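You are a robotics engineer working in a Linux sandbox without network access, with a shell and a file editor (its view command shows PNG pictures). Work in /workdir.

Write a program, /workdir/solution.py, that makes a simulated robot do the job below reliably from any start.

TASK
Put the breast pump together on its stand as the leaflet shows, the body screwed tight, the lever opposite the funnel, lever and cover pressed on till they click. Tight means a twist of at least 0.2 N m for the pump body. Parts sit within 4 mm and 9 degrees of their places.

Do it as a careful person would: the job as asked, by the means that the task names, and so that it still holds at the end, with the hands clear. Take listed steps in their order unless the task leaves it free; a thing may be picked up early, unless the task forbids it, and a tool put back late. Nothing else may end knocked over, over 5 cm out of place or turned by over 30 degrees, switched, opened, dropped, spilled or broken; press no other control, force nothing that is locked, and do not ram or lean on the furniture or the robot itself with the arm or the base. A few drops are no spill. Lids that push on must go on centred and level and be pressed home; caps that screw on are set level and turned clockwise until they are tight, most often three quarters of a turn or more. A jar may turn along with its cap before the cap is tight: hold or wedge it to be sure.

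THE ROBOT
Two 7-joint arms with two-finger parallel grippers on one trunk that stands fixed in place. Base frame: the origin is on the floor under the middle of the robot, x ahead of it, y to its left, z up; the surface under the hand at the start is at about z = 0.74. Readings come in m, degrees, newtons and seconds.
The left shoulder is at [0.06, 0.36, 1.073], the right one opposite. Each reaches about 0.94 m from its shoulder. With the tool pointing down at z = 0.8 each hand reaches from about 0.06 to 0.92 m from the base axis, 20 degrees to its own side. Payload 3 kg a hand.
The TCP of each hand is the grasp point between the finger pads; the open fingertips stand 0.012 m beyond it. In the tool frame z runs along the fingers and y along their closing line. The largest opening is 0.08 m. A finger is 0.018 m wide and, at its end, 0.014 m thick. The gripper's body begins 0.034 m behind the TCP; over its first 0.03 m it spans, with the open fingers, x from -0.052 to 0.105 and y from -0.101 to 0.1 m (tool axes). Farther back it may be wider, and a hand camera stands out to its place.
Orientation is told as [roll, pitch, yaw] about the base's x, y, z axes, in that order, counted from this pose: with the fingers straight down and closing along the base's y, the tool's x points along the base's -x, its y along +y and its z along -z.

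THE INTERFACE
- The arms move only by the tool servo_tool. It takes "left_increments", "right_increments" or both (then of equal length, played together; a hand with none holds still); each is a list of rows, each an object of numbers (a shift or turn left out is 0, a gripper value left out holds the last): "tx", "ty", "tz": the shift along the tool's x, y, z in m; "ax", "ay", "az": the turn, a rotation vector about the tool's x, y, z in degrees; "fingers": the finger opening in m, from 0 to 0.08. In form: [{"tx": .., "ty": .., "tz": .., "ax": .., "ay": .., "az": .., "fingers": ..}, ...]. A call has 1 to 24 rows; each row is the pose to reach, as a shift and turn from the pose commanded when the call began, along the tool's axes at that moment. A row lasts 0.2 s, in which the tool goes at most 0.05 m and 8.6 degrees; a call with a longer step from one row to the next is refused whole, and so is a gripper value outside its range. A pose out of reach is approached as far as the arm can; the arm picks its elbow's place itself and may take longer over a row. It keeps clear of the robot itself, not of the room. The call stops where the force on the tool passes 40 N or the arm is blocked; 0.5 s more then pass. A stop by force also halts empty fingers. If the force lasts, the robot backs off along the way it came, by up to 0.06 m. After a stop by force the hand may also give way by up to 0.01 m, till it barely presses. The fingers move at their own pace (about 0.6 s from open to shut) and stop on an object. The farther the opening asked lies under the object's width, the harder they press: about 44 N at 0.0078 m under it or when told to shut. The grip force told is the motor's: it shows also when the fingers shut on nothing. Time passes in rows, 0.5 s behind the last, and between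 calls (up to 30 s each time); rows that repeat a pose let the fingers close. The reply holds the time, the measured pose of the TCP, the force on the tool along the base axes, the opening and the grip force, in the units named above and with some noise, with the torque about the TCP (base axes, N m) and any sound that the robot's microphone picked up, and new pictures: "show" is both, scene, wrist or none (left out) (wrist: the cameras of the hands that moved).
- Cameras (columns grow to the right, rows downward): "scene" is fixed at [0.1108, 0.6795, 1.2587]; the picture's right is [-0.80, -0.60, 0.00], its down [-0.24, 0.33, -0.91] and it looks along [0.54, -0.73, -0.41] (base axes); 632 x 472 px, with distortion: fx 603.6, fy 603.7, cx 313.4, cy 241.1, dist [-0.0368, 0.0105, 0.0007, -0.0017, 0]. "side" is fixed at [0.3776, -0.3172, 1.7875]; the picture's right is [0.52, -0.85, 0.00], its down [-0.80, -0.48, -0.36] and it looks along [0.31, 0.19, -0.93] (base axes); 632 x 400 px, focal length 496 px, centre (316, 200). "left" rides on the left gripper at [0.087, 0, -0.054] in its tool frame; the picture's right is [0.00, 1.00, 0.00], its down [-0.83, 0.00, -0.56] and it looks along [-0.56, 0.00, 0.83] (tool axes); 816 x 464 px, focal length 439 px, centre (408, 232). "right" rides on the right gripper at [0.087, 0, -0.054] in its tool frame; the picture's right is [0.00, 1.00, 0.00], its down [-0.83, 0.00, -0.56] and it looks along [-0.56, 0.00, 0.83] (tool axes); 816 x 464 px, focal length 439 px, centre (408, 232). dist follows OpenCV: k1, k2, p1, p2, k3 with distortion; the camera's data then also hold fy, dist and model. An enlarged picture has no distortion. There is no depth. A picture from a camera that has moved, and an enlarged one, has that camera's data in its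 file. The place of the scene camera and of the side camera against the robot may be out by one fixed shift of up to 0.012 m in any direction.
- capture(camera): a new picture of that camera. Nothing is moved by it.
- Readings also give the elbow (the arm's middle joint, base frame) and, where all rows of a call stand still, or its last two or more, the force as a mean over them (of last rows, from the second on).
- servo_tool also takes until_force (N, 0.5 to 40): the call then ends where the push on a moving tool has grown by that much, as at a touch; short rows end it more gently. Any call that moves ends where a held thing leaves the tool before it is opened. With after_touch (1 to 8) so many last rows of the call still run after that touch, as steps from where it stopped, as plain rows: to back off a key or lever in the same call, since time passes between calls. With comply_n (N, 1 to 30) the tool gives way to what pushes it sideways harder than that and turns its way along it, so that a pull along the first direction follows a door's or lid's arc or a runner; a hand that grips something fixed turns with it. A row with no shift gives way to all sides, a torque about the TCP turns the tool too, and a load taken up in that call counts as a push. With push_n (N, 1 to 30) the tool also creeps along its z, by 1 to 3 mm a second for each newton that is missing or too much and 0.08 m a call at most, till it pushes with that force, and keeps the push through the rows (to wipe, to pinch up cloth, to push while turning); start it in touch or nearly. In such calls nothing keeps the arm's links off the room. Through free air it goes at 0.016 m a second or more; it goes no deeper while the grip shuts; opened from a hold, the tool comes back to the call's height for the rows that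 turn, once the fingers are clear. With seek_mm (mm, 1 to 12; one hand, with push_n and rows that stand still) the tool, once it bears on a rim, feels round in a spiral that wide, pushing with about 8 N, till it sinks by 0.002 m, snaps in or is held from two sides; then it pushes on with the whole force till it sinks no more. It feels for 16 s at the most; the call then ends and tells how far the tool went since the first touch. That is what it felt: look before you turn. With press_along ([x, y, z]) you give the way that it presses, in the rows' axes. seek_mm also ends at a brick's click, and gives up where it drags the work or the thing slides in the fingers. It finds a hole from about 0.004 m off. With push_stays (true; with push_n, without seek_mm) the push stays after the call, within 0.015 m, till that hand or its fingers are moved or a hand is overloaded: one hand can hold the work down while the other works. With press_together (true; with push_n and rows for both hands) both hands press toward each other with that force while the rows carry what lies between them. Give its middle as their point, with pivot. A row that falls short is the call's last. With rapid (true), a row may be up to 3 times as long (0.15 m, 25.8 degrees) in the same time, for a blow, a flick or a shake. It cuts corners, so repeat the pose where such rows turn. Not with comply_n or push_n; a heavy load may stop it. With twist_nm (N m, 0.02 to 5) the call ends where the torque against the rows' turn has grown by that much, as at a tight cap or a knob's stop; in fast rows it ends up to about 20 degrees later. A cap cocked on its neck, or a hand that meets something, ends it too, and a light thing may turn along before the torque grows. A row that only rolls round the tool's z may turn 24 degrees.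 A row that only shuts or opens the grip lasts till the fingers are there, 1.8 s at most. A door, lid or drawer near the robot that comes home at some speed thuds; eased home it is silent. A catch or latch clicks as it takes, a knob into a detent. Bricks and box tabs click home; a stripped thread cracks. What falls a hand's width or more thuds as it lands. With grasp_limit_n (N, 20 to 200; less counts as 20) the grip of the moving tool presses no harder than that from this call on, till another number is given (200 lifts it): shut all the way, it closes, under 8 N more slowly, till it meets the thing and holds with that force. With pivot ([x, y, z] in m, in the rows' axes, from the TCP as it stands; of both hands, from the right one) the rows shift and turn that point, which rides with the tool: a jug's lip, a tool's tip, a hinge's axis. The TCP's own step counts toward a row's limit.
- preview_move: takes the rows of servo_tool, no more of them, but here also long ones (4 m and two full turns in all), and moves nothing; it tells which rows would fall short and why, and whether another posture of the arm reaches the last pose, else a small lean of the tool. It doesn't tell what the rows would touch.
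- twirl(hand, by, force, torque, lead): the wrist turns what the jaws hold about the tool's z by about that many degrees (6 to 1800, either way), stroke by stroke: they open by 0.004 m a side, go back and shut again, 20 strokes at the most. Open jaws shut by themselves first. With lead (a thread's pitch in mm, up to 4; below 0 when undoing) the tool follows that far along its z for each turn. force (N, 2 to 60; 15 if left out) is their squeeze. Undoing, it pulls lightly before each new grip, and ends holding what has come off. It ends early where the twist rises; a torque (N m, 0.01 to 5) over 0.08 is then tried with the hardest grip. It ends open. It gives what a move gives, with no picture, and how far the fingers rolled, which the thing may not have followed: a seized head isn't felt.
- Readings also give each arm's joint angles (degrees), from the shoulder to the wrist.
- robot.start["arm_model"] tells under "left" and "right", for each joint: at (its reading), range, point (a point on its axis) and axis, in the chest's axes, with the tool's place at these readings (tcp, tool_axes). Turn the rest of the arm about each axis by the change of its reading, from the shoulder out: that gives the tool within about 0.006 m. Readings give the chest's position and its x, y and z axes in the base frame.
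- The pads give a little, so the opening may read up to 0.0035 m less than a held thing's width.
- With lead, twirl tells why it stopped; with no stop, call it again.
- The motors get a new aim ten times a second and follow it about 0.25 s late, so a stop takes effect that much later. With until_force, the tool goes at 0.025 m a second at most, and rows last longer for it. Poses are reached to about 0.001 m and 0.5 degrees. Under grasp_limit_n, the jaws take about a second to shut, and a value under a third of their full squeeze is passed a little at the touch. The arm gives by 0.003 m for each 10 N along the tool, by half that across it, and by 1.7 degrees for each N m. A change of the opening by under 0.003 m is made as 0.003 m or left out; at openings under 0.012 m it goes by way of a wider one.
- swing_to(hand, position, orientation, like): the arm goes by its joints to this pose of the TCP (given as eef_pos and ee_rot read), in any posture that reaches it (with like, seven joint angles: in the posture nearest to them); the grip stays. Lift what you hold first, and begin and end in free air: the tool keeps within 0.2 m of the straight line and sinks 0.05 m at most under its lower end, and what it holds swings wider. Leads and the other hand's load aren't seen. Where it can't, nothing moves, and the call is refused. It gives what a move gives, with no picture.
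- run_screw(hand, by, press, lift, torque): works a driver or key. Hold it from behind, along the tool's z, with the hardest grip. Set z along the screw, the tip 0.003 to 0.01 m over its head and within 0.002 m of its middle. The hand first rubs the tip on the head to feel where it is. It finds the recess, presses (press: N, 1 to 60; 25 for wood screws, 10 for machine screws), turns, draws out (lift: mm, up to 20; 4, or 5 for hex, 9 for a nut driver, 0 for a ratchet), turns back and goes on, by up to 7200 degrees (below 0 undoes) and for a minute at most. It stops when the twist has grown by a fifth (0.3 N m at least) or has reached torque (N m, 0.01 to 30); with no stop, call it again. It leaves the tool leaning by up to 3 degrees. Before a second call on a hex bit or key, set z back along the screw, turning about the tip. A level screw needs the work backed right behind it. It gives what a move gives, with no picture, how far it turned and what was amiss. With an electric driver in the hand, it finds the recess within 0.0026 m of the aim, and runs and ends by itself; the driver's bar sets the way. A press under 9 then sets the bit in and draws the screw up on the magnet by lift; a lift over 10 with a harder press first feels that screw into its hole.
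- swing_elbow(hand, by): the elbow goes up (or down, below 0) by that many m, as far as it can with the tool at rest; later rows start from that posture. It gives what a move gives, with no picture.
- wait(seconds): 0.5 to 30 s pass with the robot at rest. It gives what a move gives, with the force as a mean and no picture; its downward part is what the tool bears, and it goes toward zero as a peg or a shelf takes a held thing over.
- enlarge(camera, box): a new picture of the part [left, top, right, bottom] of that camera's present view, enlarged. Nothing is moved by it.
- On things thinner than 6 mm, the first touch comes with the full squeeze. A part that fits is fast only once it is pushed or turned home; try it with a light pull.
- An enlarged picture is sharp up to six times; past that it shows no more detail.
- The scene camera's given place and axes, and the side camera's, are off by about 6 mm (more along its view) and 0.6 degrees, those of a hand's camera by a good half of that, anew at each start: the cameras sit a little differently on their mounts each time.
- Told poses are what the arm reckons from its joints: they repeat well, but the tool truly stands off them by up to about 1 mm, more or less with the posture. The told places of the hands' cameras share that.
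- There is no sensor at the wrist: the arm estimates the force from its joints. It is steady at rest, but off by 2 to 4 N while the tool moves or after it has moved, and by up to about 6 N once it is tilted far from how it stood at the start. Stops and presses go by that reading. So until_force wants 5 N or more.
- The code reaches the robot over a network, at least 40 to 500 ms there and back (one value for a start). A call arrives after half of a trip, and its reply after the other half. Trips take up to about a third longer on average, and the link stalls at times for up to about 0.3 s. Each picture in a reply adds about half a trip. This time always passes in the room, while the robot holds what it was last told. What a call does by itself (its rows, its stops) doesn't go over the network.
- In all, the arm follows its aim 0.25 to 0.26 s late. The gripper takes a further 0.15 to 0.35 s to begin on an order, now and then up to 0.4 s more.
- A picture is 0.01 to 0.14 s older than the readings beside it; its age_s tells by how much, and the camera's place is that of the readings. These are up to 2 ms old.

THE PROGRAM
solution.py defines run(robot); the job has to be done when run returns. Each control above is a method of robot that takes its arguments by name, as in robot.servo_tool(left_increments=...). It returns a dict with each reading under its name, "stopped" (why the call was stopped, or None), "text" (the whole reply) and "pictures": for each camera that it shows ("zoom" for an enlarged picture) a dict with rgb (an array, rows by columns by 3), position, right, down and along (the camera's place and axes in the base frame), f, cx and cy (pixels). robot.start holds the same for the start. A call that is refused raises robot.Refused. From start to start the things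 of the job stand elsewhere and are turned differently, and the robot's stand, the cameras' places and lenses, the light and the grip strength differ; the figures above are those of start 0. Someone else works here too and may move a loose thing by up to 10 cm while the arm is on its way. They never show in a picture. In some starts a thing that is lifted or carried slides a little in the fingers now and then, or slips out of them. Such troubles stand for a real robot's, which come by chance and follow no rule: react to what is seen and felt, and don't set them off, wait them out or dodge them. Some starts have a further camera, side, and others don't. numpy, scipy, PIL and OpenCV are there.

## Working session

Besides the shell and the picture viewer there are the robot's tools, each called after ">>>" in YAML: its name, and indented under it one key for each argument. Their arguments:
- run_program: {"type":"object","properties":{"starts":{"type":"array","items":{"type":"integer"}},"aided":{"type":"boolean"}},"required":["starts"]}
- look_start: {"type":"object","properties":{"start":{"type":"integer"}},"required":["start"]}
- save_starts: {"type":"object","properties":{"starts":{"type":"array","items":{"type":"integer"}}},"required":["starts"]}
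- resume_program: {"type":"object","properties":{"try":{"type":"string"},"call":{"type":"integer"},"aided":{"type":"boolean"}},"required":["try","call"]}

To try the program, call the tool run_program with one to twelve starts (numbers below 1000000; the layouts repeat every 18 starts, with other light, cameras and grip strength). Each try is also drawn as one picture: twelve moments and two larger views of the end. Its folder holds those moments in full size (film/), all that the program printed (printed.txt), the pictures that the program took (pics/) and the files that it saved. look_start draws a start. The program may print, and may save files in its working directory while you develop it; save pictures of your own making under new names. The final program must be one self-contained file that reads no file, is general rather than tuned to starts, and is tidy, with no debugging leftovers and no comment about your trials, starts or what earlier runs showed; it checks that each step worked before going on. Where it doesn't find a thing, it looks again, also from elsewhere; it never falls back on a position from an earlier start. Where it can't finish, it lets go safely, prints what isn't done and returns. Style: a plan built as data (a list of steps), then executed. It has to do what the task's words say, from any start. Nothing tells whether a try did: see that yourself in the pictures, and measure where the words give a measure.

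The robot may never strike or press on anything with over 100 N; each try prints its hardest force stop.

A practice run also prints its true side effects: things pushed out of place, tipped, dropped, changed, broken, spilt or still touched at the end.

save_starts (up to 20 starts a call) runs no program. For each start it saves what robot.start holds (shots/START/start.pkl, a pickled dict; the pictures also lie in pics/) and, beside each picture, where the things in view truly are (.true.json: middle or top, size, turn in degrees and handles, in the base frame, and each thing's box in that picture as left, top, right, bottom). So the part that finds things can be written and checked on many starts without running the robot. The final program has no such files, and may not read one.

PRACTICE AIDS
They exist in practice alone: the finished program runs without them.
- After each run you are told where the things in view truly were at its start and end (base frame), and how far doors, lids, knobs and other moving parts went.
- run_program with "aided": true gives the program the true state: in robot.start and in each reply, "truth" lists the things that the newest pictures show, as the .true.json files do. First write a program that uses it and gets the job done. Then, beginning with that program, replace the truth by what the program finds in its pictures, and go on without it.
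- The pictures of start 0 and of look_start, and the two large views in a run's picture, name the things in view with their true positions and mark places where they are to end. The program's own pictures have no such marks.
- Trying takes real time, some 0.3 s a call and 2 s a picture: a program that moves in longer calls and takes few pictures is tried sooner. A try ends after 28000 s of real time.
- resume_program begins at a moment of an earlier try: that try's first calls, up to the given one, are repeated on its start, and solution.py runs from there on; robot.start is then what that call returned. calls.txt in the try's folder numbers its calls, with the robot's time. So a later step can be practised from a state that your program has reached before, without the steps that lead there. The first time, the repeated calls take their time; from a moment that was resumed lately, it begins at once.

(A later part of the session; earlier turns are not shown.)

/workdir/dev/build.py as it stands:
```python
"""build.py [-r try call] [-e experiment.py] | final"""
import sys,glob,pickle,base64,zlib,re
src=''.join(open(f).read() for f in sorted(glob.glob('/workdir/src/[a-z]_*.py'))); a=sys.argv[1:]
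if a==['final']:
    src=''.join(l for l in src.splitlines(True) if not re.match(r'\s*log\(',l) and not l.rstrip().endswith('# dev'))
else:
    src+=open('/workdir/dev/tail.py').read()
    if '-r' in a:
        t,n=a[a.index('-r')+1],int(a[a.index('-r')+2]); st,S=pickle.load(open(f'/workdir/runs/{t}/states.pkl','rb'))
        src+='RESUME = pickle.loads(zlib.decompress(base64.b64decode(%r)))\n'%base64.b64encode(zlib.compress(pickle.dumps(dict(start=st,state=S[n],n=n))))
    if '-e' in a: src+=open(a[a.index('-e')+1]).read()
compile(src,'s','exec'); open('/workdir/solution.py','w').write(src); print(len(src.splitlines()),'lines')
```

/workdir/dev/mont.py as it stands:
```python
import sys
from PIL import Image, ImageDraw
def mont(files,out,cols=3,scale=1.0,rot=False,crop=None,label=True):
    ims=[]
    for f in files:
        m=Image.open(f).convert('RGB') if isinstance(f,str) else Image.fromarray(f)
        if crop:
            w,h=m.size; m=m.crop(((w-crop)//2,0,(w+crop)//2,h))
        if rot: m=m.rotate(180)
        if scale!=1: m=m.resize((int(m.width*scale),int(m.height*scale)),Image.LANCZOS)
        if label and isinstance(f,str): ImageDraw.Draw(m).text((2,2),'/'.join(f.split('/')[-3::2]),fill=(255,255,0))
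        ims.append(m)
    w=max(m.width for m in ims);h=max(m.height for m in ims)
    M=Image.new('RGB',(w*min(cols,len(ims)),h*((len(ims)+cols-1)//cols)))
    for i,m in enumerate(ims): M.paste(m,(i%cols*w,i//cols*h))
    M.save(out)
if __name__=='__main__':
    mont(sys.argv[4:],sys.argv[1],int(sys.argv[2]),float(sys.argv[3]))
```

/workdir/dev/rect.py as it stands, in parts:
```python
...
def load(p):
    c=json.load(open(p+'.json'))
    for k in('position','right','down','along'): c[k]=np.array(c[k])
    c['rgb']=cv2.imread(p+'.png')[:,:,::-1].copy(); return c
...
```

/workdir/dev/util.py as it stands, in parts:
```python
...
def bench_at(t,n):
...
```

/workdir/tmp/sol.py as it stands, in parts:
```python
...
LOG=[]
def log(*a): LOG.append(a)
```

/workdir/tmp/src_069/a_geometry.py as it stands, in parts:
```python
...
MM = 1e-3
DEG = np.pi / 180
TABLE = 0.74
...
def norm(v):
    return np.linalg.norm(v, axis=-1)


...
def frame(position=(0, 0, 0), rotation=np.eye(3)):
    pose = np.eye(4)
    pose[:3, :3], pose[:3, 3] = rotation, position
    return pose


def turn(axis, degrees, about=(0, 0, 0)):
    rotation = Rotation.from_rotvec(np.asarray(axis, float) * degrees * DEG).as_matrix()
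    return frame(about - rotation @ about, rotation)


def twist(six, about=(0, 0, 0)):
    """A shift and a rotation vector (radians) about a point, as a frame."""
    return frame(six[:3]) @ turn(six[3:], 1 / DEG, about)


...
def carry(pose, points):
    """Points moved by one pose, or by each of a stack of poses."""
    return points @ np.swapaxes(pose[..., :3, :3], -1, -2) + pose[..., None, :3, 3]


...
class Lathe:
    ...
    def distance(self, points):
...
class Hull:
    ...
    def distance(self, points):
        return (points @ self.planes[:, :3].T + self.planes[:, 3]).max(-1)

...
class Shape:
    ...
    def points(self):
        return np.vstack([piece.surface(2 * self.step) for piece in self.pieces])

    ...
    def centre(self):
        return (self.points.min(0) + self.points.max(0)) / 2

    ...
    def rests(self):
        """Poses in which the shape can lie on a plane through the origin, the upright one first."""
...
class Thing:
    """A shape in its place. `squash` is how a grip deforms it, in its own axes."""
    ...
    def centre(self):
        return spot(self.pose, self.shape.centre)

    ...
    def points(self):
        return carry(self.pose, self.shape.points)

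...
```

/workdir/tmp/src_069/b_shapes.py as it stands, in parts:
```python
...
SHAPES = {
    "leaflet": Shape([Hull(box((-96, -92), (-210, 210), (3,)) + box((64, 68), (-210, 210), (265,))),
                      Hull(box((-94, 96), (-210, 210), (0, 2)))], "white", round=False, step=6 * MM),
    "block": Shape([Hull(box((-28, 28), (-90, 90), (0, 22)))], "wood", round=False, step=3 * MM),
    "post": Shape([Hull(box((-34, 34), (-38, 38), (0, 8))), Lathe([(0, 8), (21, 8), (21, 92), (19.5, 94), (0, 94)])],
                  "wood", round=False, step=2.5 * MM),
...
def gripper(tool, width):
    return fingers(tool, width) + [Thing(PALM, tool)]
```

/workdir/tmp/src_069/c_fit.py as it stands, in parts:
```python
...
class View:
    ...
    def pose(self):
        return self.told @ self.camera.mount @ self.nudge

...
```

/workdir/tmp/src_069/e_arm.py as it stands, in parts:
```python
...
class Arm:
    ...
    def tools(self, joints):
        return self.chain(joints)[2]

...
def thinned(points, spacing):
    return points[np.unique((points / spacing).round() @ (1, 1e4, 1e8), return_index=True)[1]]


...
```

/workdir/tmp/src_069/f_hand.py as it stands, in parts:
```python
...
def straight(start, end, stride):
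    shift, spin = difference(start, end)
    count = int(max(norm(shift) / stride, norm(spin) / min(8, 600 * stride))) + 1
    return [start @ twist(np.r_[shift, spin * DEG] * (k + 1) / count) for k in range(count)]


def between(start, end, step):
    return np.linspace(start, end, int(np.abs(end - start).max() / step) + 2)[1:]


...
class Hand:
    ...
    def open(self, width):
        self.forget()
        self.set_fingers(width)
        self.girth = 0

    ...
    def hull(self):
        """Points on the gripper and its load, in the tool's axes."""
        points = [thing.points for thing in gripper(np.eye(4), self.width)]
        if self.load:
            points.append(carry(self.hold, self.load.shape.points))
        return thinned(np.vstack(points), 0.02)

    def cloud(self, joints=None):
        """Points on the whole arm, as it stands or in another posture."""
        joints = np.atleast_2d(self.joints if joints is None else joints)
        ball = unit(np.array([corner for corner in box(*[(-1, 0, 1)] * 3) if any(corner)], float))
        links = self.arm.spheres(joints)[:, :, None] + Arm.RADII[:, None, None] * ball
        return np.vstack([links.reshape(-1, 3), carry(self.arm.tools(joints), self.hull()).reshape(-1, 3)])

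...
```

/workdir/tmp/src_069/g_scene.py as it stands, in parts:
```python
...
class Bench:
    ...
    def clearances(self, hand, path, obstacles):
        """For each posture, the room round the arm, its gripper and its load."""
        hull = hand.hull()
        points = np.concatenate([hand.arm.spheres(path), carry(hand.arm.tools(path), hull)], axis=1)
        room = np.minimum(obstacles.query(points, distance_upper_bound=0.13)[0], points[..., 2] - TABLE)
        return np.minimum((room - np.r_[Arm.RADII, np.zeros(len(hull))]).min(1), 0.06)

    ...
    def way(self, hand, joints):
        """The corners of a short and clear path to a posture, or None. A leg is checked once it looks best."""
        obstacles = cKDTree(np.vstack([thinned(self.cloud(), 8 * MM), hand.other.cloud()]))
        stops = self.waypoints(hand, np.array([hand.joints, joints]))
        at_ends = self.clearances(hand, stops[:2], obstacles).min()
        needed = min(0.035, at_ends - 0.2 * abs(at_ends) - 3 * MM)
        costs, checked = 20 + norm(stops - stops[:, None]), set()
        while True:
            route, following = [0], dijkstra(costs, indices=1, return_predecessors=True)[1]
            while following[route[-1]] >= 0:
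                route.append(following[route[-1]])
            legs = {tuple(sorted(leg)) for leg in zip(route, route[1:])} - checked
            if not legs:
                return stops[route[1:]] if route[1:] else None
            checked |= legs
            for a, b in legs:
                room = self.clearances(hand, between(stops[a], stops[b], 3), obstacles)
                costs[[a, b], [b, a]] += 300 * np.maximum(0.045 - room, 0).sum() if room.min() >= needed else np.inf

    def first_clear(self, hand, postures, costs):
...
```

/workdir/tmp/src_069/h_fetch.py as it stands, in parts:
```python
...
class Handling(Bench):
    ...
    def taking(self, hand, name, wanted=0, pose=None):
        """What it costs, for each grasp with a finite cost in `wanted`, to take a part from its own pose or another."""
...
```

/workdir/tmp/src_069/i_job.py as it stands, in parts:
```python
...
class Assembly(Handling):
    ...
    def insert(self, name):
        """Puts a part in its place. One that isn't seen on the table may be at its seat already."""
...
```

```bash
cd /workdir && cat > dev/t60.py <<'EOF'
"""audit of real swings: fine clearance along the joint line"""
from util import *
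from multiprocessing import Pool
import os
def fine(j,hand,path):
    pts=[t.points for t in gripper(np.eye(4),hand.width)]
    if hand.load: pts.append(carry(hand.hold,hand.load.shape.points))
    hull=thinned(np.vstack(pts),5*MM)
    tree=cKDTree(j.cloud())
    P=carry(hand.arm.tools(path),hull)
    d=np.minimum(tree.query(P,distance_upper_bound=0.06)[0],P[...,2]-TABLE).min(1)
    return np.minimum(d,0.06)
def one(t):
    if not os.path.exists(f'runs/{t}/states.pkl'): return []
    st,S=pickle.load(open(f'runs/{t}/states.pkl','rb')); rows=[]
    calls=[l.split() for l in open(f'runs/{t}/calls.txt') if l[0].isdigit()]
    j=None
    for c in calls:
        n=int(c[0])
        if c[3]!='swing_to' or n-1 not in S or n not in S or len(S[n-1]['things'])<5: continue
        j=j or bench_at(t,n-1); s=S[n-1]
        j.things={k:Thing(SHAPES[k],p) for k,p in S[n]['things'].items()}
        k=int(np.argmax([np.abs(a['joints']-b['joints']).max() for a,b in zip(S[n-1]['hands'],S[n]['hands'])]))
        h,d=j.hands[k],S[n]['hands'][k]
        h.hold,h.width=d['hold'],d['width']; h.load=j.things.get(d['load'][0]) if d['load'] else None
        a,b=S[n-1]['hands'][k]['joints'],d['joints']
        r=fine(j,h,np.vstack([a,between(a,b,1.5)]))*1000
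        rows.append((round(r.min(),1),round(r[0],1),round(r[-1],1),t,n,d['load'] and d['load'][0],int(norm(S[n]['hands'][k]['tool'][:3,3]-S[n-1]['hands'][k]['tool'][:3,3])*1000)))
    return rows
if __name__=='__main__':
    ts=[d[5:] for d in sorted(glob.glob('runs/06[16]_start*')+glob.glob('runs/05[1-4]_start*'))]
    rows=sum(Pool(2).map(one,ts),[])
    print(len(ts),len(rows),np.percentile([r[0] for r in rows],[0,.1,1,5,25,50]))
    for r in sorted(rows)[:45]: print(*r)
EOF
time python3 dev/t60.py
```

```text
72 5038 [ 0.1   0.4   7.64 28.   42.4  60.  ]
0.1 0.1 0.7 051_start119 258 body 0
0.2 0.2 0.5 051_start134 235 body 0
0.3 0.3 0.4 066_start191 307 body 0
0.3 0.4 0.3 051_start119 306 body 0
0.3 0.4 0.3 051_start134 277 body 0
0.4 0.5 0.4 052_start137 257 body 0
0.4 0.9 0.4 053_start152 236 body 0
0.5 0.5 0.5 052_start137 303 body 0
0.5 0.5 0.5 054_start167 250 body 0
0.5 0.5 0.7 053_start155 364 body 0
0.5 0.6 0.5 053_start158 262 body 0
0.5 0.6 0.5 054_start167 298 body 0
0.5 0.9 0.5 053_start152 282 body 0
0.6 0.6 0.6 061_start176 290 body 0
0.6 0.6 1.0 053_start155 314 body 1
0.6 0.6 1.0 066_start194 356 body 0
0.6 0.7 0.6 052_start140 361 body 0
0.9 0.9 0.9 051_start134 323 body 0
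3.8 3.8 51.4 061_start182 1062 [] 55
5.9 5.9 28.8 053_start158 340 [] 30
6.0 6.0 28.7 051_start134 255 [] 30
6.4 6.4 11.6 054_start167 644 [] 19
6.5 6.5 47.3 054_start167 518 [] 55
6.7 6.7 11.3 054_start167 607 [] 19
6.7 6.7 29.1 051_start134 228 [] 29
6.7 6.7 29.3 066_start191 321 [] 30
6.9 6.9 27.7 051_start119 274 [] 30
6.9 6.9 28.1 053_start155 378 [] 29
7.0 7.0 29.7 061_start176 198 [] 29
7.1 7.1 11.8 054_start167 570 [] 19
7.1 7.1 27.9 053_start155 332 [] 30
7.1 7.1 28.4 052_start140 272 [] 30
7.1 7.1 28.8 053_start152 250 [] 30
7.1 7.1 28.8 054_start167 313 [] 30
7.1 7.1 28.8 066_start191 300 [] 29
7.2 7.2 28.1 051_start134 337 [] 30
7.2 7.2 28.4 052_start140 375 [] 30
7.2 7.2 28.9 053_start152 296 [] 30
7.3 7.3 27.6 053_start158 277 [] 29
7.3 7.3 28.1 061_start176 304 [] 29
7.4 7.4 27.8 066_start194 370 [] 29
7.4 7.4 28.3 066_start191 275 [] 29
7.4 7.4 28.4 052_start137 317 [] 30
7.5 7.5 28.4 053_start158 324 [] 30
7.5 7.5 29.0 052_start137 271 [] 30
real	2m23.604s
user	4m40.231s
sys	0m0.513s
```

```bash
cd /workdir && sed -i 's/^        n=int(c\[0\])$/        n=int(c[0])+1/' dev/t60.py && time python3 dev/t60.py
```

```text
72 5038 [ 0.2   0.3  25.51 28.3  50.2  60.  ]
0.2 0.2 0.2 051_start128 232 body 0
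0.2 0.2 0.3 052_start153 249 body 0
0.2 0.5 0.2 052_start144 245 body 0
0.3 0.3 0.3 054_start174 243 body 0
0.3 0.3 0.4 066_start197 253 body 0
0.3 0.3 0.7 051_start133 304 body 0
0.3 0.5 0.3 052_start142 304 body 0
0.3 0.5 0.3 053_start151 258 body 0
0.3 1.1 0.3 051_start130 250 body 0
0.4 0.4 0.4 051_start131 295 body 0
0.4 0.4 0.4 061_start183 304 body 0
0.4 0.4 0.8 052_start138 341 body 0
0.4 0.5 0.4 052_start149 345 body 0
0.4 0.5 0.4 061_start181 294 body 0
0.5 0.5 0.5 052_start149 246 body 0
0.5 0.5 0.6 054_start193 362 body 0
0.5 0.5 0.7 052_start153 296 body 0
0.5 0.5 0.8 066_start198 244 body 0
0.5 0.8 0.5 051_start124 260 body 0
0.6 0.6 0.9 066_start196 345 body 0
0.7 0.7 0.7 054_start192 293 body 0
0.7 0.8 0.7 053_start147 259 body 0
0.8 0.8 0.8 051_start120 290 body 0
0.8 0.8 0.8 061_start186 300 body 0
0.8 0.8 0.8 061_start187 354 body 0
0.8 0.8 0.9 052_start139 257 body 0
0.8 0.8 0.9 066_start188 212 body 0
0.8 1.0 0.8 066_start200 233 body 0
0.9 0.9 0.9 061_start179 254 body 0
0.9 1.0 0.9 061_start184 319 body 0
1.0 1.1 1.0 054_start164 231 body 0
1.2 1.2 1.2 054_start161 255 body 0
8.8 31.8 8.8 054_start175 538 [] 93
10.1 38.7 10.1 066_start199 497 [] 59
11.3 11.3 60.0 054_start167 608 [] 114
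11.6 11.6 60.0 054_start167 645 [] 115
11.8 11.8 60.0 054_start167 571 [] 114
13.2 13.3 13.2 061_start181 489 [] 0
17.2 60.0 29.1 066_start195 736 [] 171
17.5 29.1 60.0 066_start195 718 [] 171
19.1 19.1 20.4 054_start163 525 [] 0
19.3 60.0 19.3 061_start182 1054 [] 182
21.3 22.5 60.0 066_start194 469 lever 381
21.6 60.0 23.2 066_start195 765 [] 163
22.6 60.0 60.0 054_start167 407 lever 252
real	0m51.858s
user	1m34.956s
sys	0m0.281s
```

```bash
cd /workdir && cat > dev/t61.py <<'EOF'
"""dry carries that start tight against a fixture: deepest penetration"""
from dry import *
from multiprocessing import Pool
import re
class Audit(Dry):
    def __init__(s,t,n):
        j=bench_at(t,n); s.__dict__.update(j.__dict__); s.worst=(1,None)
        for h in s.hands: h.call=s.call
    def call(s,control,**a):
        for h in s.hands:
            tools=None
            if control=='swing_to' and a['hand']==h.name: tools=h.arm.tools(between(h.joints,np.array(a['like']),0.7))
            rows=a.get(h.name+'_increments',[])
            if rows:
                P=[h.aim]+[h.aim@twist(np.array([r['tx'],r['ty'],r['tz'],r['ax']*DEG,r['ay']*DEG,r['az']*DEG])) for r in rows]
                tools=np.array(sum([straight(p,q,6*MM) for p,q in zip(P,P[1:])],[]))
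            if tools is not None:
                pts=[t.points for t in gripper(np.eye(4),h.width)]
                if h.load: pts.append(carry(h.hold,h.load.shape.points))
                Q=carry(tools,thinned(np.vstack(pts),7*MM)).reshape(-1,3)
                for nm in s.watched:
                    th=s.things[nm]; q=Q[norm(Q-th.centre)<th.shape.radius+0.01]
                    if len(q): s.worst=min(s.worst,(th.distance(q).min(),nm+':'+control+':'+'/'.join(f.name for f in traceback.extract_stack()[-6:-1])))
        return super().call(control,**a)
def scene(t,name,near,seed):
    n=int(next(l for l in open(f'runs/{t}/log.txt') if f'STEP insert {name}' in l).split()[0][1:])
    j=Audit(t,n); dice=np.random.default_rng(seed); part=j.things[name]
    j.watched=[k for k in j.things if k!=name and k not in j.pump]+['stand']
    anchor=j.things[near]; high=anchor.points[anchor.points[:,2]>TABLE+9*MM] if near=='post' and name=='lever' else anchor.points
    tree=cKDTree(high)
    for _ in range(50):
        rest=part.shape.rests[dice.integers(len(part.shape.rests))] if name!='lever' else frame(-np.r_[part.centre[:2],TABLE])@part.pose
        d=turn(Z,dice.uniform(0,360))[:3,0]; R=turn(Z,dice.uniform(0,360))@rest
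        for r in np.arange(0.16,0,-0.001):
            part.pose=frame(np.r_[anchor.centre[:2],TABLE]+r*d)@R
            if tree.query(part.points)[0].min()<2*MM: break
        if cKDTree(j.cloud(part,anchor)).query(part.points)[0].min()>2*MM: break
    return j
def one(job):
    t,name,near,seed=job; j=scene(*job); sol.LOG.clear(); t0=time.time()
    if name=='lever':
        j.things['pole']=Thing(Shape(SHAPES['post'].pieces[1:],'wood'),j.things['post'].pose); j.watched=[k for k in j.watched if k!='post']+['pole']
    for h in j.hands: h.busy=False
    try: j.insert(name); res='ok'
    except Setback as e: res=str(e)
    return round(j.worst[0]*1000,1),job,res,j.worst[1],''.join(l[0][0] for l in sol.LOG if l[0] in('fetch','aside','meeting')),round(time.time()-t0)
if __name__=='__main__':
    ts=[d[5:] for d in sorted(glob.glob('runs/06[16]_start*'))]
    jobs=[(t,sys.argv[1],sys.argv[2],100*k+i) for k in range(int(sys.argv[3])) for i,t in enumerate(ts)]
    rows=Pool(2).map(one,jobs)
    for r in sorted(rows)[:12]: print(*r)
    import collections; print(collections.Counter(r[2] for r in rows), np.mean([r[5] for r in rows]))
EOF
time python3 dev/t61.py lever post 2
```

```text
-10.5 ('066_start201', 'lever', 'post', 123) ok pole:swing_to:fetch/hand_over/travel/go/swing fm 9
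-10.4 ('061_start184', 'lever', 'post', 108) ok pole:swing_to:fetch/hand_over/travel/go/swing fm 10
-6.1 ('061_start183', 'lever', 'post', 7) ok pole:servo_tool:hand_over/travel/go/follow/servo fm 9
-3.8 ('066_start201', 'lever', 'post', 23) ok pole:servo_tool:hand_over/travel/go/follow/servo fm 16
-1.4 ('061_start178', 'lever', 'post', 102) ok pole:servo_tool:fetch/pick/move/slide/servo fm 4
-1.0 ('066_start191', 'lever', 'post', 15) ok pole:servo_tool:hand_over/travel/go/follow/servo fm 3
-0.9 ('061_start183', 'lever', 'post', 107) ok pole:servo_tool:hand_over/travel/go/follow/servo fm 5
-0.5 ('066_start189', 'lever', 'post', 113) ok pole:servo_tool:fetch/pick/move/slide/servo fm 4
0.3 ('061_start184', 'lever', 'post', 8) ok pole:servo_tool:fetch/pick/move/slide/servo fm 5
0.3 ('066_start197', 'lever', 'post', 19) ok pole:servo_tool:hand_over/travel/go/follow/servo fm 15
0.3 ('066_start200', 'lever', 'post', 122) ok pole:servo_tool:fetch/pick/move/slide/servo fm 4
0.4 ('061_start187', 'lever', 'post', 11) ok pole:servo_tool:fetch/pick/move/slide/servo fm 11
Counter({'ok': 47, "the lever can't be reached": 1}) 7.833333333333333
real	3m19.682s
user	6m13.126s
sys	0m0.698s
```

```bash
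cd /workdir && cat > dev/p202.py <<'EOF'
import sys
sys.path.insert(0,'dev'); from ed import ed
ed('g', '''        needed = min(0.035, at_ends - 0.2 * abs(at_ends) - 3 * MM)
''', '''        needed, step = min(0.035, at_ends - 0.2 * abs(at_ends) - 3 * MM), 3 if at_ends > 0.02 else 1
''', '''                room = self.clearances(hand, between(stops[a], stops[b], 3), obstacles)
                costs[[a, b], [b, a]] += 300 * np.maximum(0.045 - room, 0).sum() if room.min() >= needed else np.inf
''', '''                room = self.clearances(hand, between(stops[a], stops[b], step), obstacles)
                nearness = 100 * np.maximum(0.045 - room, 0) + 100 * np.exp(-room / (4 * MM))
                costs[[a, b], [b, a]] += step * nearness.sum() if room.min() >= needed else np.inf
''')
ed('f', '''        points = [thing.points for thing in gripper(np.eye(4), self.width)]
        if self.load:
            points.append(carry(self.hold, self.load.shape.points))
        return thinned(np.vstack(points), 0.02)
''', '''        points = thinned(np.vstack([thing.points for thing in gripper(np.eye(4), self.width)]), 0.02)
        return np.vstack([points, thinned(carry(self.hold, self.load.shape.points), 0.01)]) if self.load else points
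''')
EOF
python3 dev/p202.py; time python3 dev/t61.py lever post 4
```

```text
-1.4 ('061_start178', 'lever', 'post', 102) ok pole:servo_tool:fetch/pick/move/slide/servo fm 5
-1.4 ('061_start183', 'lever', 'post', 207) ok pole:servo_tool:fetch/pick/move/slide/servo fm 9
-1.3 ('066_start201', 'lever', 'post', 123) ok pole:servo_tool:fetch/pick/move/slide/servo fm 13
-1.2 ('061_start182', 'lever', 'post', 306) ok pole:servo_tool:fetch/pick/move/slide/servo fm 4
-1.1 ('061_start183', 'lever', 'post', 7) ok pole:servo_tool:fetch/pick/move/slide/servo fm 13
-0.8 ('061_start186', 'lever', 'post', 310) ok pole:servo_tool:fetch/pick/move/slide/servo fm 10
-0.7 ('061_start184', 'lever', 'post', 208) ok pole:servo_tool:fetch/pick/move/slide/servo fm 17
-0.7 ('066_start200', 'lever', 'post', 222) ok pole:servo_tool:fetch/pick/move/slide/servo fm 8
-0.5 ('066_start189', 'lever', 'post', 113) ok pole:servo_tool:fetch/pick/move/slide/servo fm 5
-0.3 ('066_start196', 'lever', 'post', 218) ok pole:servo_tool:fetch/pick/move/slide/servo fm 5
0.1 ('061_start185', 'lever', 'post', 309) ok pole:servo_tool:fetch/pick/move/slide/servo fm 6
0.2 ('066_start194', 'lever', 'post', 316) ok pole:servo_tool:fetch/pick/move/slide/servo fm 17
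Counter({'ok': 94, "the lever can't be reached": 2}) 11.21875
real	9m39.196s
user	17m52.699s
sys	0m1.167s
```

```bash
cd /workdir && sed -n 106,232p src/e_arm.py; cat > dev/t62.py <<'EOF'
from t61 import *
def two(job):
    j=scene(*job); name=job[1]
    c=[j.taking(h,name)[1].min() for h in j.hands]
    p=j.things[name]
    return job,np.round(c,1),(p.pose[:3,3]-j.things[job[2]].pose[:3,3])*1000,p.pose[:3,2],p.pose[:3,0],j.things[job[2]].centre*1000
if __name__=='__main__':
    ts=[d[5:] for d in sorted(glob.glob('runs/06[16]_start*'))]
    jobs=[(t,sys.argv[1],sys.argv[2],100*k+i) for k in range(int(sys.argv[3])) for i,t in enumerate(ts)]
    rows=Pool(2).map(two,jobs)
    bad=[r for r in rows if not np.isfinite(r[1]).any()]
    print(sys.argv[1:],len(bad),'of',len(rows))
    for r in bad[:4]: print(*r)
EOF
time python3 dev/t62.py lever post 4
```

```text
def finger_room(tools, widths, cloud):
    """The least distances from the fingers, and from the rest of the gripper, to a cloud of points."""
    room = np.full((2, len(tools)), 0.05)
    widths = np.broadcast_to(widths, len(tools))
    for k, back in enumerate(inv(tools)):
        local = carry(back, cloud)
        local = local[(local[:, 2] < 0.03) & (np.abs(local[:, 1]) < 0.15)]
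        if len(local):
            room[1, k] = PALM.field(local).min()
            local[:, 1] = np.abs(local[:, 1]) - widths[k] / 2
            room[0, k] = FINGER.field(local).min()
    return room


def table_room(tools, widths):
    """The heights over the table of the fingers, and of the rest of the gripper."""
    up, height = tools[:, 2, :3].copy(), tools[:, 2, 3] - TABLE
    palm = (up @ np.vstack(PALM.chunks).T).min(1)
    up[:, 1] = -np.abs(up[:, 1])
    return height + [(up @ np.vstack(FINGER.chunks).T).min(1) + up[:, 1] * widths / 2, palm]


def thinned(points, spacing):
    return points[np.unique((points / spacing).round() @ (1, 1e4, 1e8), return_index=True)[1]]


# ------------------------------------------------------------------ ways to hold the parts

AROUND = np.arange(0, 360, 15)
SPINS = np.array([turn(Z, around) for around in np.arange(0, 360, 7.5)])
ANY_PITCH = tuple(range(-165, 181, 15))
ACROSS = tuple(pitch for pitch in ANY_PITCH if 60 <= abs(pitch) <= 120)


def grip_pose(height, around, pitch, depth):
    return backed(frame(height * MM * Z) @ turn(Z, around) @ turn(Y, 180 + pitch), depth * MM)


@dataclass
class Band:
    """A girdle by which a part can be held, in mm. Up to `seat` degrees of pitch it serves to fit the part.

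    The fingers close across the girdle or, if `rim` gives its radius, on its two faces. They keep `berth` steps
    of SPINS away from what juts out of it.
    """
    height: float
    width: float
    seat: float = -1
    cost: float = 0
    depths: tuple = (3.5, 7)
    place: np.ndarray = field(default_factory=lambda: np.eye(4))
    play: float = 1.5
    pitches: tuple = ANY_PITCH
    rim: float = 0
    berth: int = 0

    def poses(self, pitch, depth):
        if self.rim:
            edge = frame((self.rim * MM, 0, self.height * MM)) @ turn(X, 90 * np.sign(pitch))
            return SPINS @ edge @ grip_pose(0, 0, abs(pitch), depth)
        return self.place @ SPINS @ grip_pose(self.height, 0, pitch, depth)


def on_handle(x, z, lean, cost=1.5):
    place = frame(np.array([x, 0, z]) * MM) @ turn(Y, lean)
    return Band(0, 8.2, cost=cost, depths=(5, 8), place=place, play=2.5, pitches=ACROSS)


def on_rim(radius, low, high, cost=1.5):
    return Band((low + high) / 2, high - low, cost=cost, depths=(0, 6), pitches=ACROSS, rim=radius)


BANDS = {
    "stand": [Band(35, 64, seat=45)],
    "bottle": [Band(88.5, 37, seat=30), Band(59, 53, seat=60, cost=0.5), Band(40, 53), Band(15, 53, cost=0.3)],
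    "valve": [Band(20, 16, seat=30, depths=(7, 8.5)), Band(13, 36, cost=0.5), Band(5, 30.4, cost=0.3)],
    "body": [Band(66, 50, seat=0), Band(64, 50, cost=0.2), Band(8.5, 46.8), Band(35, 26, cost=0.2),
             Band(-10, 26.8, cost=0.6, place=PORT), on_rim(21, 0, 18), on_rim(21, 57, 80)],
    "diaphragm": [Band(20.5, 43, seat=15, depths=(8.5,)), Band(20, 43), Band(7, 36.4, cost=0.3)],
    "stem": [Band(34, 12, seat=45), Band(20, 12, cost=0.2), Band(1.5, 26.6, cost=1)],
    "lever": [Band(11, 51, seat=0, depths=(7,), berth=2), Band(11, 51, depths=(3.5,), berth=2),
              on_handle(-59.5, -25, 9), on_handle(-61, -40, 0), on_handle(-60.5, -52, 0), on_handle(-62, -63, 11, 2),
              on_handle(-62, -63, 23, 3), on_handle(-53, -1, 26, 2), on_handle(-61, -40, -12, 2.5),
              on_rim(23, 0, 22.8, 0)],
    "funnel": [Band(56.5, 55.8, seat=0, depths=(8.5,)), Band(52, 59.8, cost=1.2), Band(20, 25),
               Band(9, 19.6, cost=0.3)],
    "cushion": [Band(41, 48.8, seat=15, depths=(8.5,)), Band(41, 48.8, cost=0.5), Band(7, 13.6, cost=0.3)],
    "cover": [Band(17, 18, seat=15, depths=(5.5, 7.5)), Band(20, 18, cost=0.3), Band(7, 62, cost=0.5, depths=(7, 9.5))],
}


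@dataclass
class Grasps:
    """Tool poses in a part's axes. They come in runs that differ only by the turn round the band."""
    poses: np.ndarray
    widths: np.ndarray
    costs: np.ndarray
    seating: np.ndarray


def opened(width):
    return np.minimum(width + 14 * MM, 0.08)


def eased(width):
    return np.minimum(width + 8 * MM, 0.08)


@cache
def grasps_of(name):
    shape, runs = SHAPES[name], []
    for band in BANDS[name]:
        for pitch, depth in itertools.product(band.pitches, band.depths):
            poses = band.poses(pitch, depth)
            tried, width = poses[:1] if shape.round else poses, band.width * MM
            fits = finger_room(tried, width + 2 * band.play * MM, shape.points)[0] > 0
            for back in (0, 0.012, 0.03):
                room = finger_room(backed(tried[fits], back), opened(width), shape.points)
                fits[fits] = (room[0] > 0) & (room[1] > 4 * MM)
            fits = ndimage.minimum_filter1d(fits, 1 + 2 * band.berth, mode="wrap")
            cost = np.where(fits, band.cost + 0.1 * (depth - band.depths[0]), np.inf)
            seating = (pitch / 20) ** 2 if abs(pitch) <= band.seat else np.inf
            if fits.any():
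                runs.append((poses, *(np.full(len(poses), value) for value in (width, cost, seating))))
    return Grasps(*(np.concatenate(column) for column in zip(*runs)))


['lever', 'post', '4'] 2 of 96
('061_start176', 'lever', 'post', 0) [inf inf] [-23.3   22.44  24.62] [-0.99  0.14 -0.06] [0.11 0.94 0.32] [ 689.29 -271.07  787.67]
('061_start178', 'lever', 'post', 202) [inf inf] [28.51 13.68 25.25] [ 0.48  0.88 -0.06] [ 0.84 -0.43  0.33] [ 739.72 -269.71  787.53]
real	0m26.713s
user	0m51.098s
sys	0m0.296s
```

```bash
cd /workdir && python3 - <<'EOF'
calls=[l.split() for l in open('runs/069_start217/calls.txt') if l[0].isdigit()]
s=''
for c in calls[455:]:
    n=int(c[0])
    if n%10==0: s+=f'\n{n} {c[1]}s ' if n%50==0 else ' '
    s+={'servo_tool':'.','swing_to':'S','capture':'C','enlarge':'z','wait':'w'}[c[3]]
print(s)
print([c for c in calls if len(c)>4][:10])
EOF
```

```text
.... S.C....... .CS.CS.CS. CS.CS.CS.C S.CS.CS.CS
500 735.1s .CS.CS.Cz. ....z.S.S. zz......zz S.S..zz.zz ..........
550 828.7s .zzS.Cz... ..zS..SS.. ...z.z.... .z........ .....S.C..
600 935.0s .S.CS.CS.C S.CS.CS.CS .CS.CS.CS. CS.CS.CS.C S.CS.CS.CS
650 1026.6s .CS.CS.CS. CS.CS.CS.C S.S.zzS.Cz .....zS..S S.....z.z.
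700 1146.3s ..z....... ......S.C. S..CS.CS.C S.CS.CS.CS .CS.CS.CS.
750 1224.9s CS.CS.CS.C S.CS.CS.CS .CS.CS.CS. CS.CS.CS.C S.S.zzS.Cz
800 1349.0s .....zS..S S.....z.z. .......... ........S. C.S..CS.CS
850 1454.5s .CS.CS.CS. CS.CS.CS.C S.CS.CS.CS .CS.CS.CS. CS.CS.CS.C
900 1539.0s S.CS.CS.CS .CS.S.zzS. S.
[]
```

```bash
cd /workdir && (for p in "body post" "funnel post" "cushion stand" "bottle post"; do echo "== $p"; timeout 280 python3 dev/t61.py $p 1 | (head -4; tail -1); done) 2>&1 | cut -c1-220
```

```text
Still running in the background as job /tmp/bash_jobs.1000/f609126938eb (pid 17054).
```

```bash
cat /tmp/bash_jobs.1000/f609126938eb/stdout
```

```text
== body post
/workdir/tmp/sol.py:1094: UserWarning: Gimbal lock detected. Setting third angle to zero since it is not possible to uniquely determine all angles.
  stopped = self.swing(tools[-1], joints) if far else self.follow(tools)
-0.3 ('066_start201', 'body', 'post', 23) ok post:servo_tool:fetch/pick/move/slide/servo f 1
1.3 ('066_start190', 'body', 'post', 14) ok post:servo_tool:fetch/pick/move/slide/servo f 3
1.4 ('061_start187', 'body', 'post', 11) ok post:servo_tool:fetch/pick/move/slide/servo f 6
1.5 ('066_start196', 'body', 'post', 18) ok post:servo_tool:fetch/pick/move/slide/servo fm 9
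== funnel post
2.1 ('066_start190', 'funnel', 'post', 14) ok post:servo_tool:fetch/pick/move/slide/servo faf 8
2.5 ('066_start200', 'funnel', 'post', 22) ok post:servo_tool:fetch/pick/move/slide/servo fm 5
2.6 ('066_start197', 'funnel', 'post', 19) ok post:servo_tool:fetch/pick/move/slide/servo fm 4
2.7 ('061_start179', 'funnel', 'post', 3) ok post:servo_tool:fetch/pick/move/slide/servo fm 7
== cushion stand
0.4 ('066_start199', 'cushion', 'stand', 21) ok stand:servo_tool:fetch/pick/move/slide/servo faf 24
0.7 ('061_start183', 'cushion', 'stand', 7) ok stand:servo_tool:fetch/pick/move/slide/servo fm 20
0.7 ('061_start186', 'cushion', 'stand', 10) ok stand:servo_tool:fetch/pick/move/slide/servo fm 8
0.7 ('066_start189', 'cushion', 'stand', 13) ok stand:servo_tool:fetch/pick/move/slide/servo fm 6
== bottle post
-0.0 ('061_start176', 'bottle', 'post', 0) ok stand:servo_tool:one/insert/put_in/slide/servo fm 42
0.0 ('061_start177', 'bottle', 'post', 1) ok stand:servo_tool:one/insert/put_in/slide/servo fm 16
0.0 ('061_start178', 'bottle', 'post', 2) ok stand:servo_tool:one/insert/put_in/slide/servo fm 13
0.0 ('061_start179', 'bottle', 'post', 3) ok stand:servo_tool:one/insert/put_in/slide/servo fm 14
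```

```bash
cd /workdir && python3 dev/build.py final && awk 'length>120' solution.py | head; grep -n "_S\b\|_S\[\|tru(\|shot(\|log(\"" solution.py | head; cp solution.py tmp/final_070.py; rm -rf tmp/src_070; cp -r src tmp/src_070; diff tmp/final_069.py solution.py
```

```text
2210 lines
1138,1141c1138,1139
<         points = [thing.points for thing in gripper(np.eye(4), self.width)]
<         if self.load:
<             points.append(carry(self.hold, self.load.shape.points))
<         return thinned(np.vstack(points), 0.02)
---
>         points = thinned(np.vstack([thing.points for thing in gripper(np.eye(4), self.width)]), 0.02)
>         return np.vstack([points, thinned(carry(self.hold, self.load.shape.points), 0.01)]) if self.load else points
1266c1264
<         needed = min(0.035, at_ends - 0.2 * abs(at_ends) - 3 * MM)
---
>         needed, step = min(0.035, at_ends - 0.2 * abs(at_ends) - 3 * MM), 3 if at_ends > 0.02 else 1
1277,1278c1275,1277
<                 room = self.clearances(hand, between(stops[a], stops[b], 3), obstacles)
<                 costs[[a, b], [b, a]] += 300 * np.maximum(0.045 - room, 0).sum() if room.min() >= needed else np.inf
---
>                 room = self.clearances(hand, between(stops[a], stops[b], step), obstacles)
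>                 nearness = 100 * np.maximum(0.045 - room, 0) + 100 * np.exp(-room / (4 * MM))
>                 costs[[a, b], [b, a]] += step * nearness.sum() if room.min() >= needed else np.inf
```

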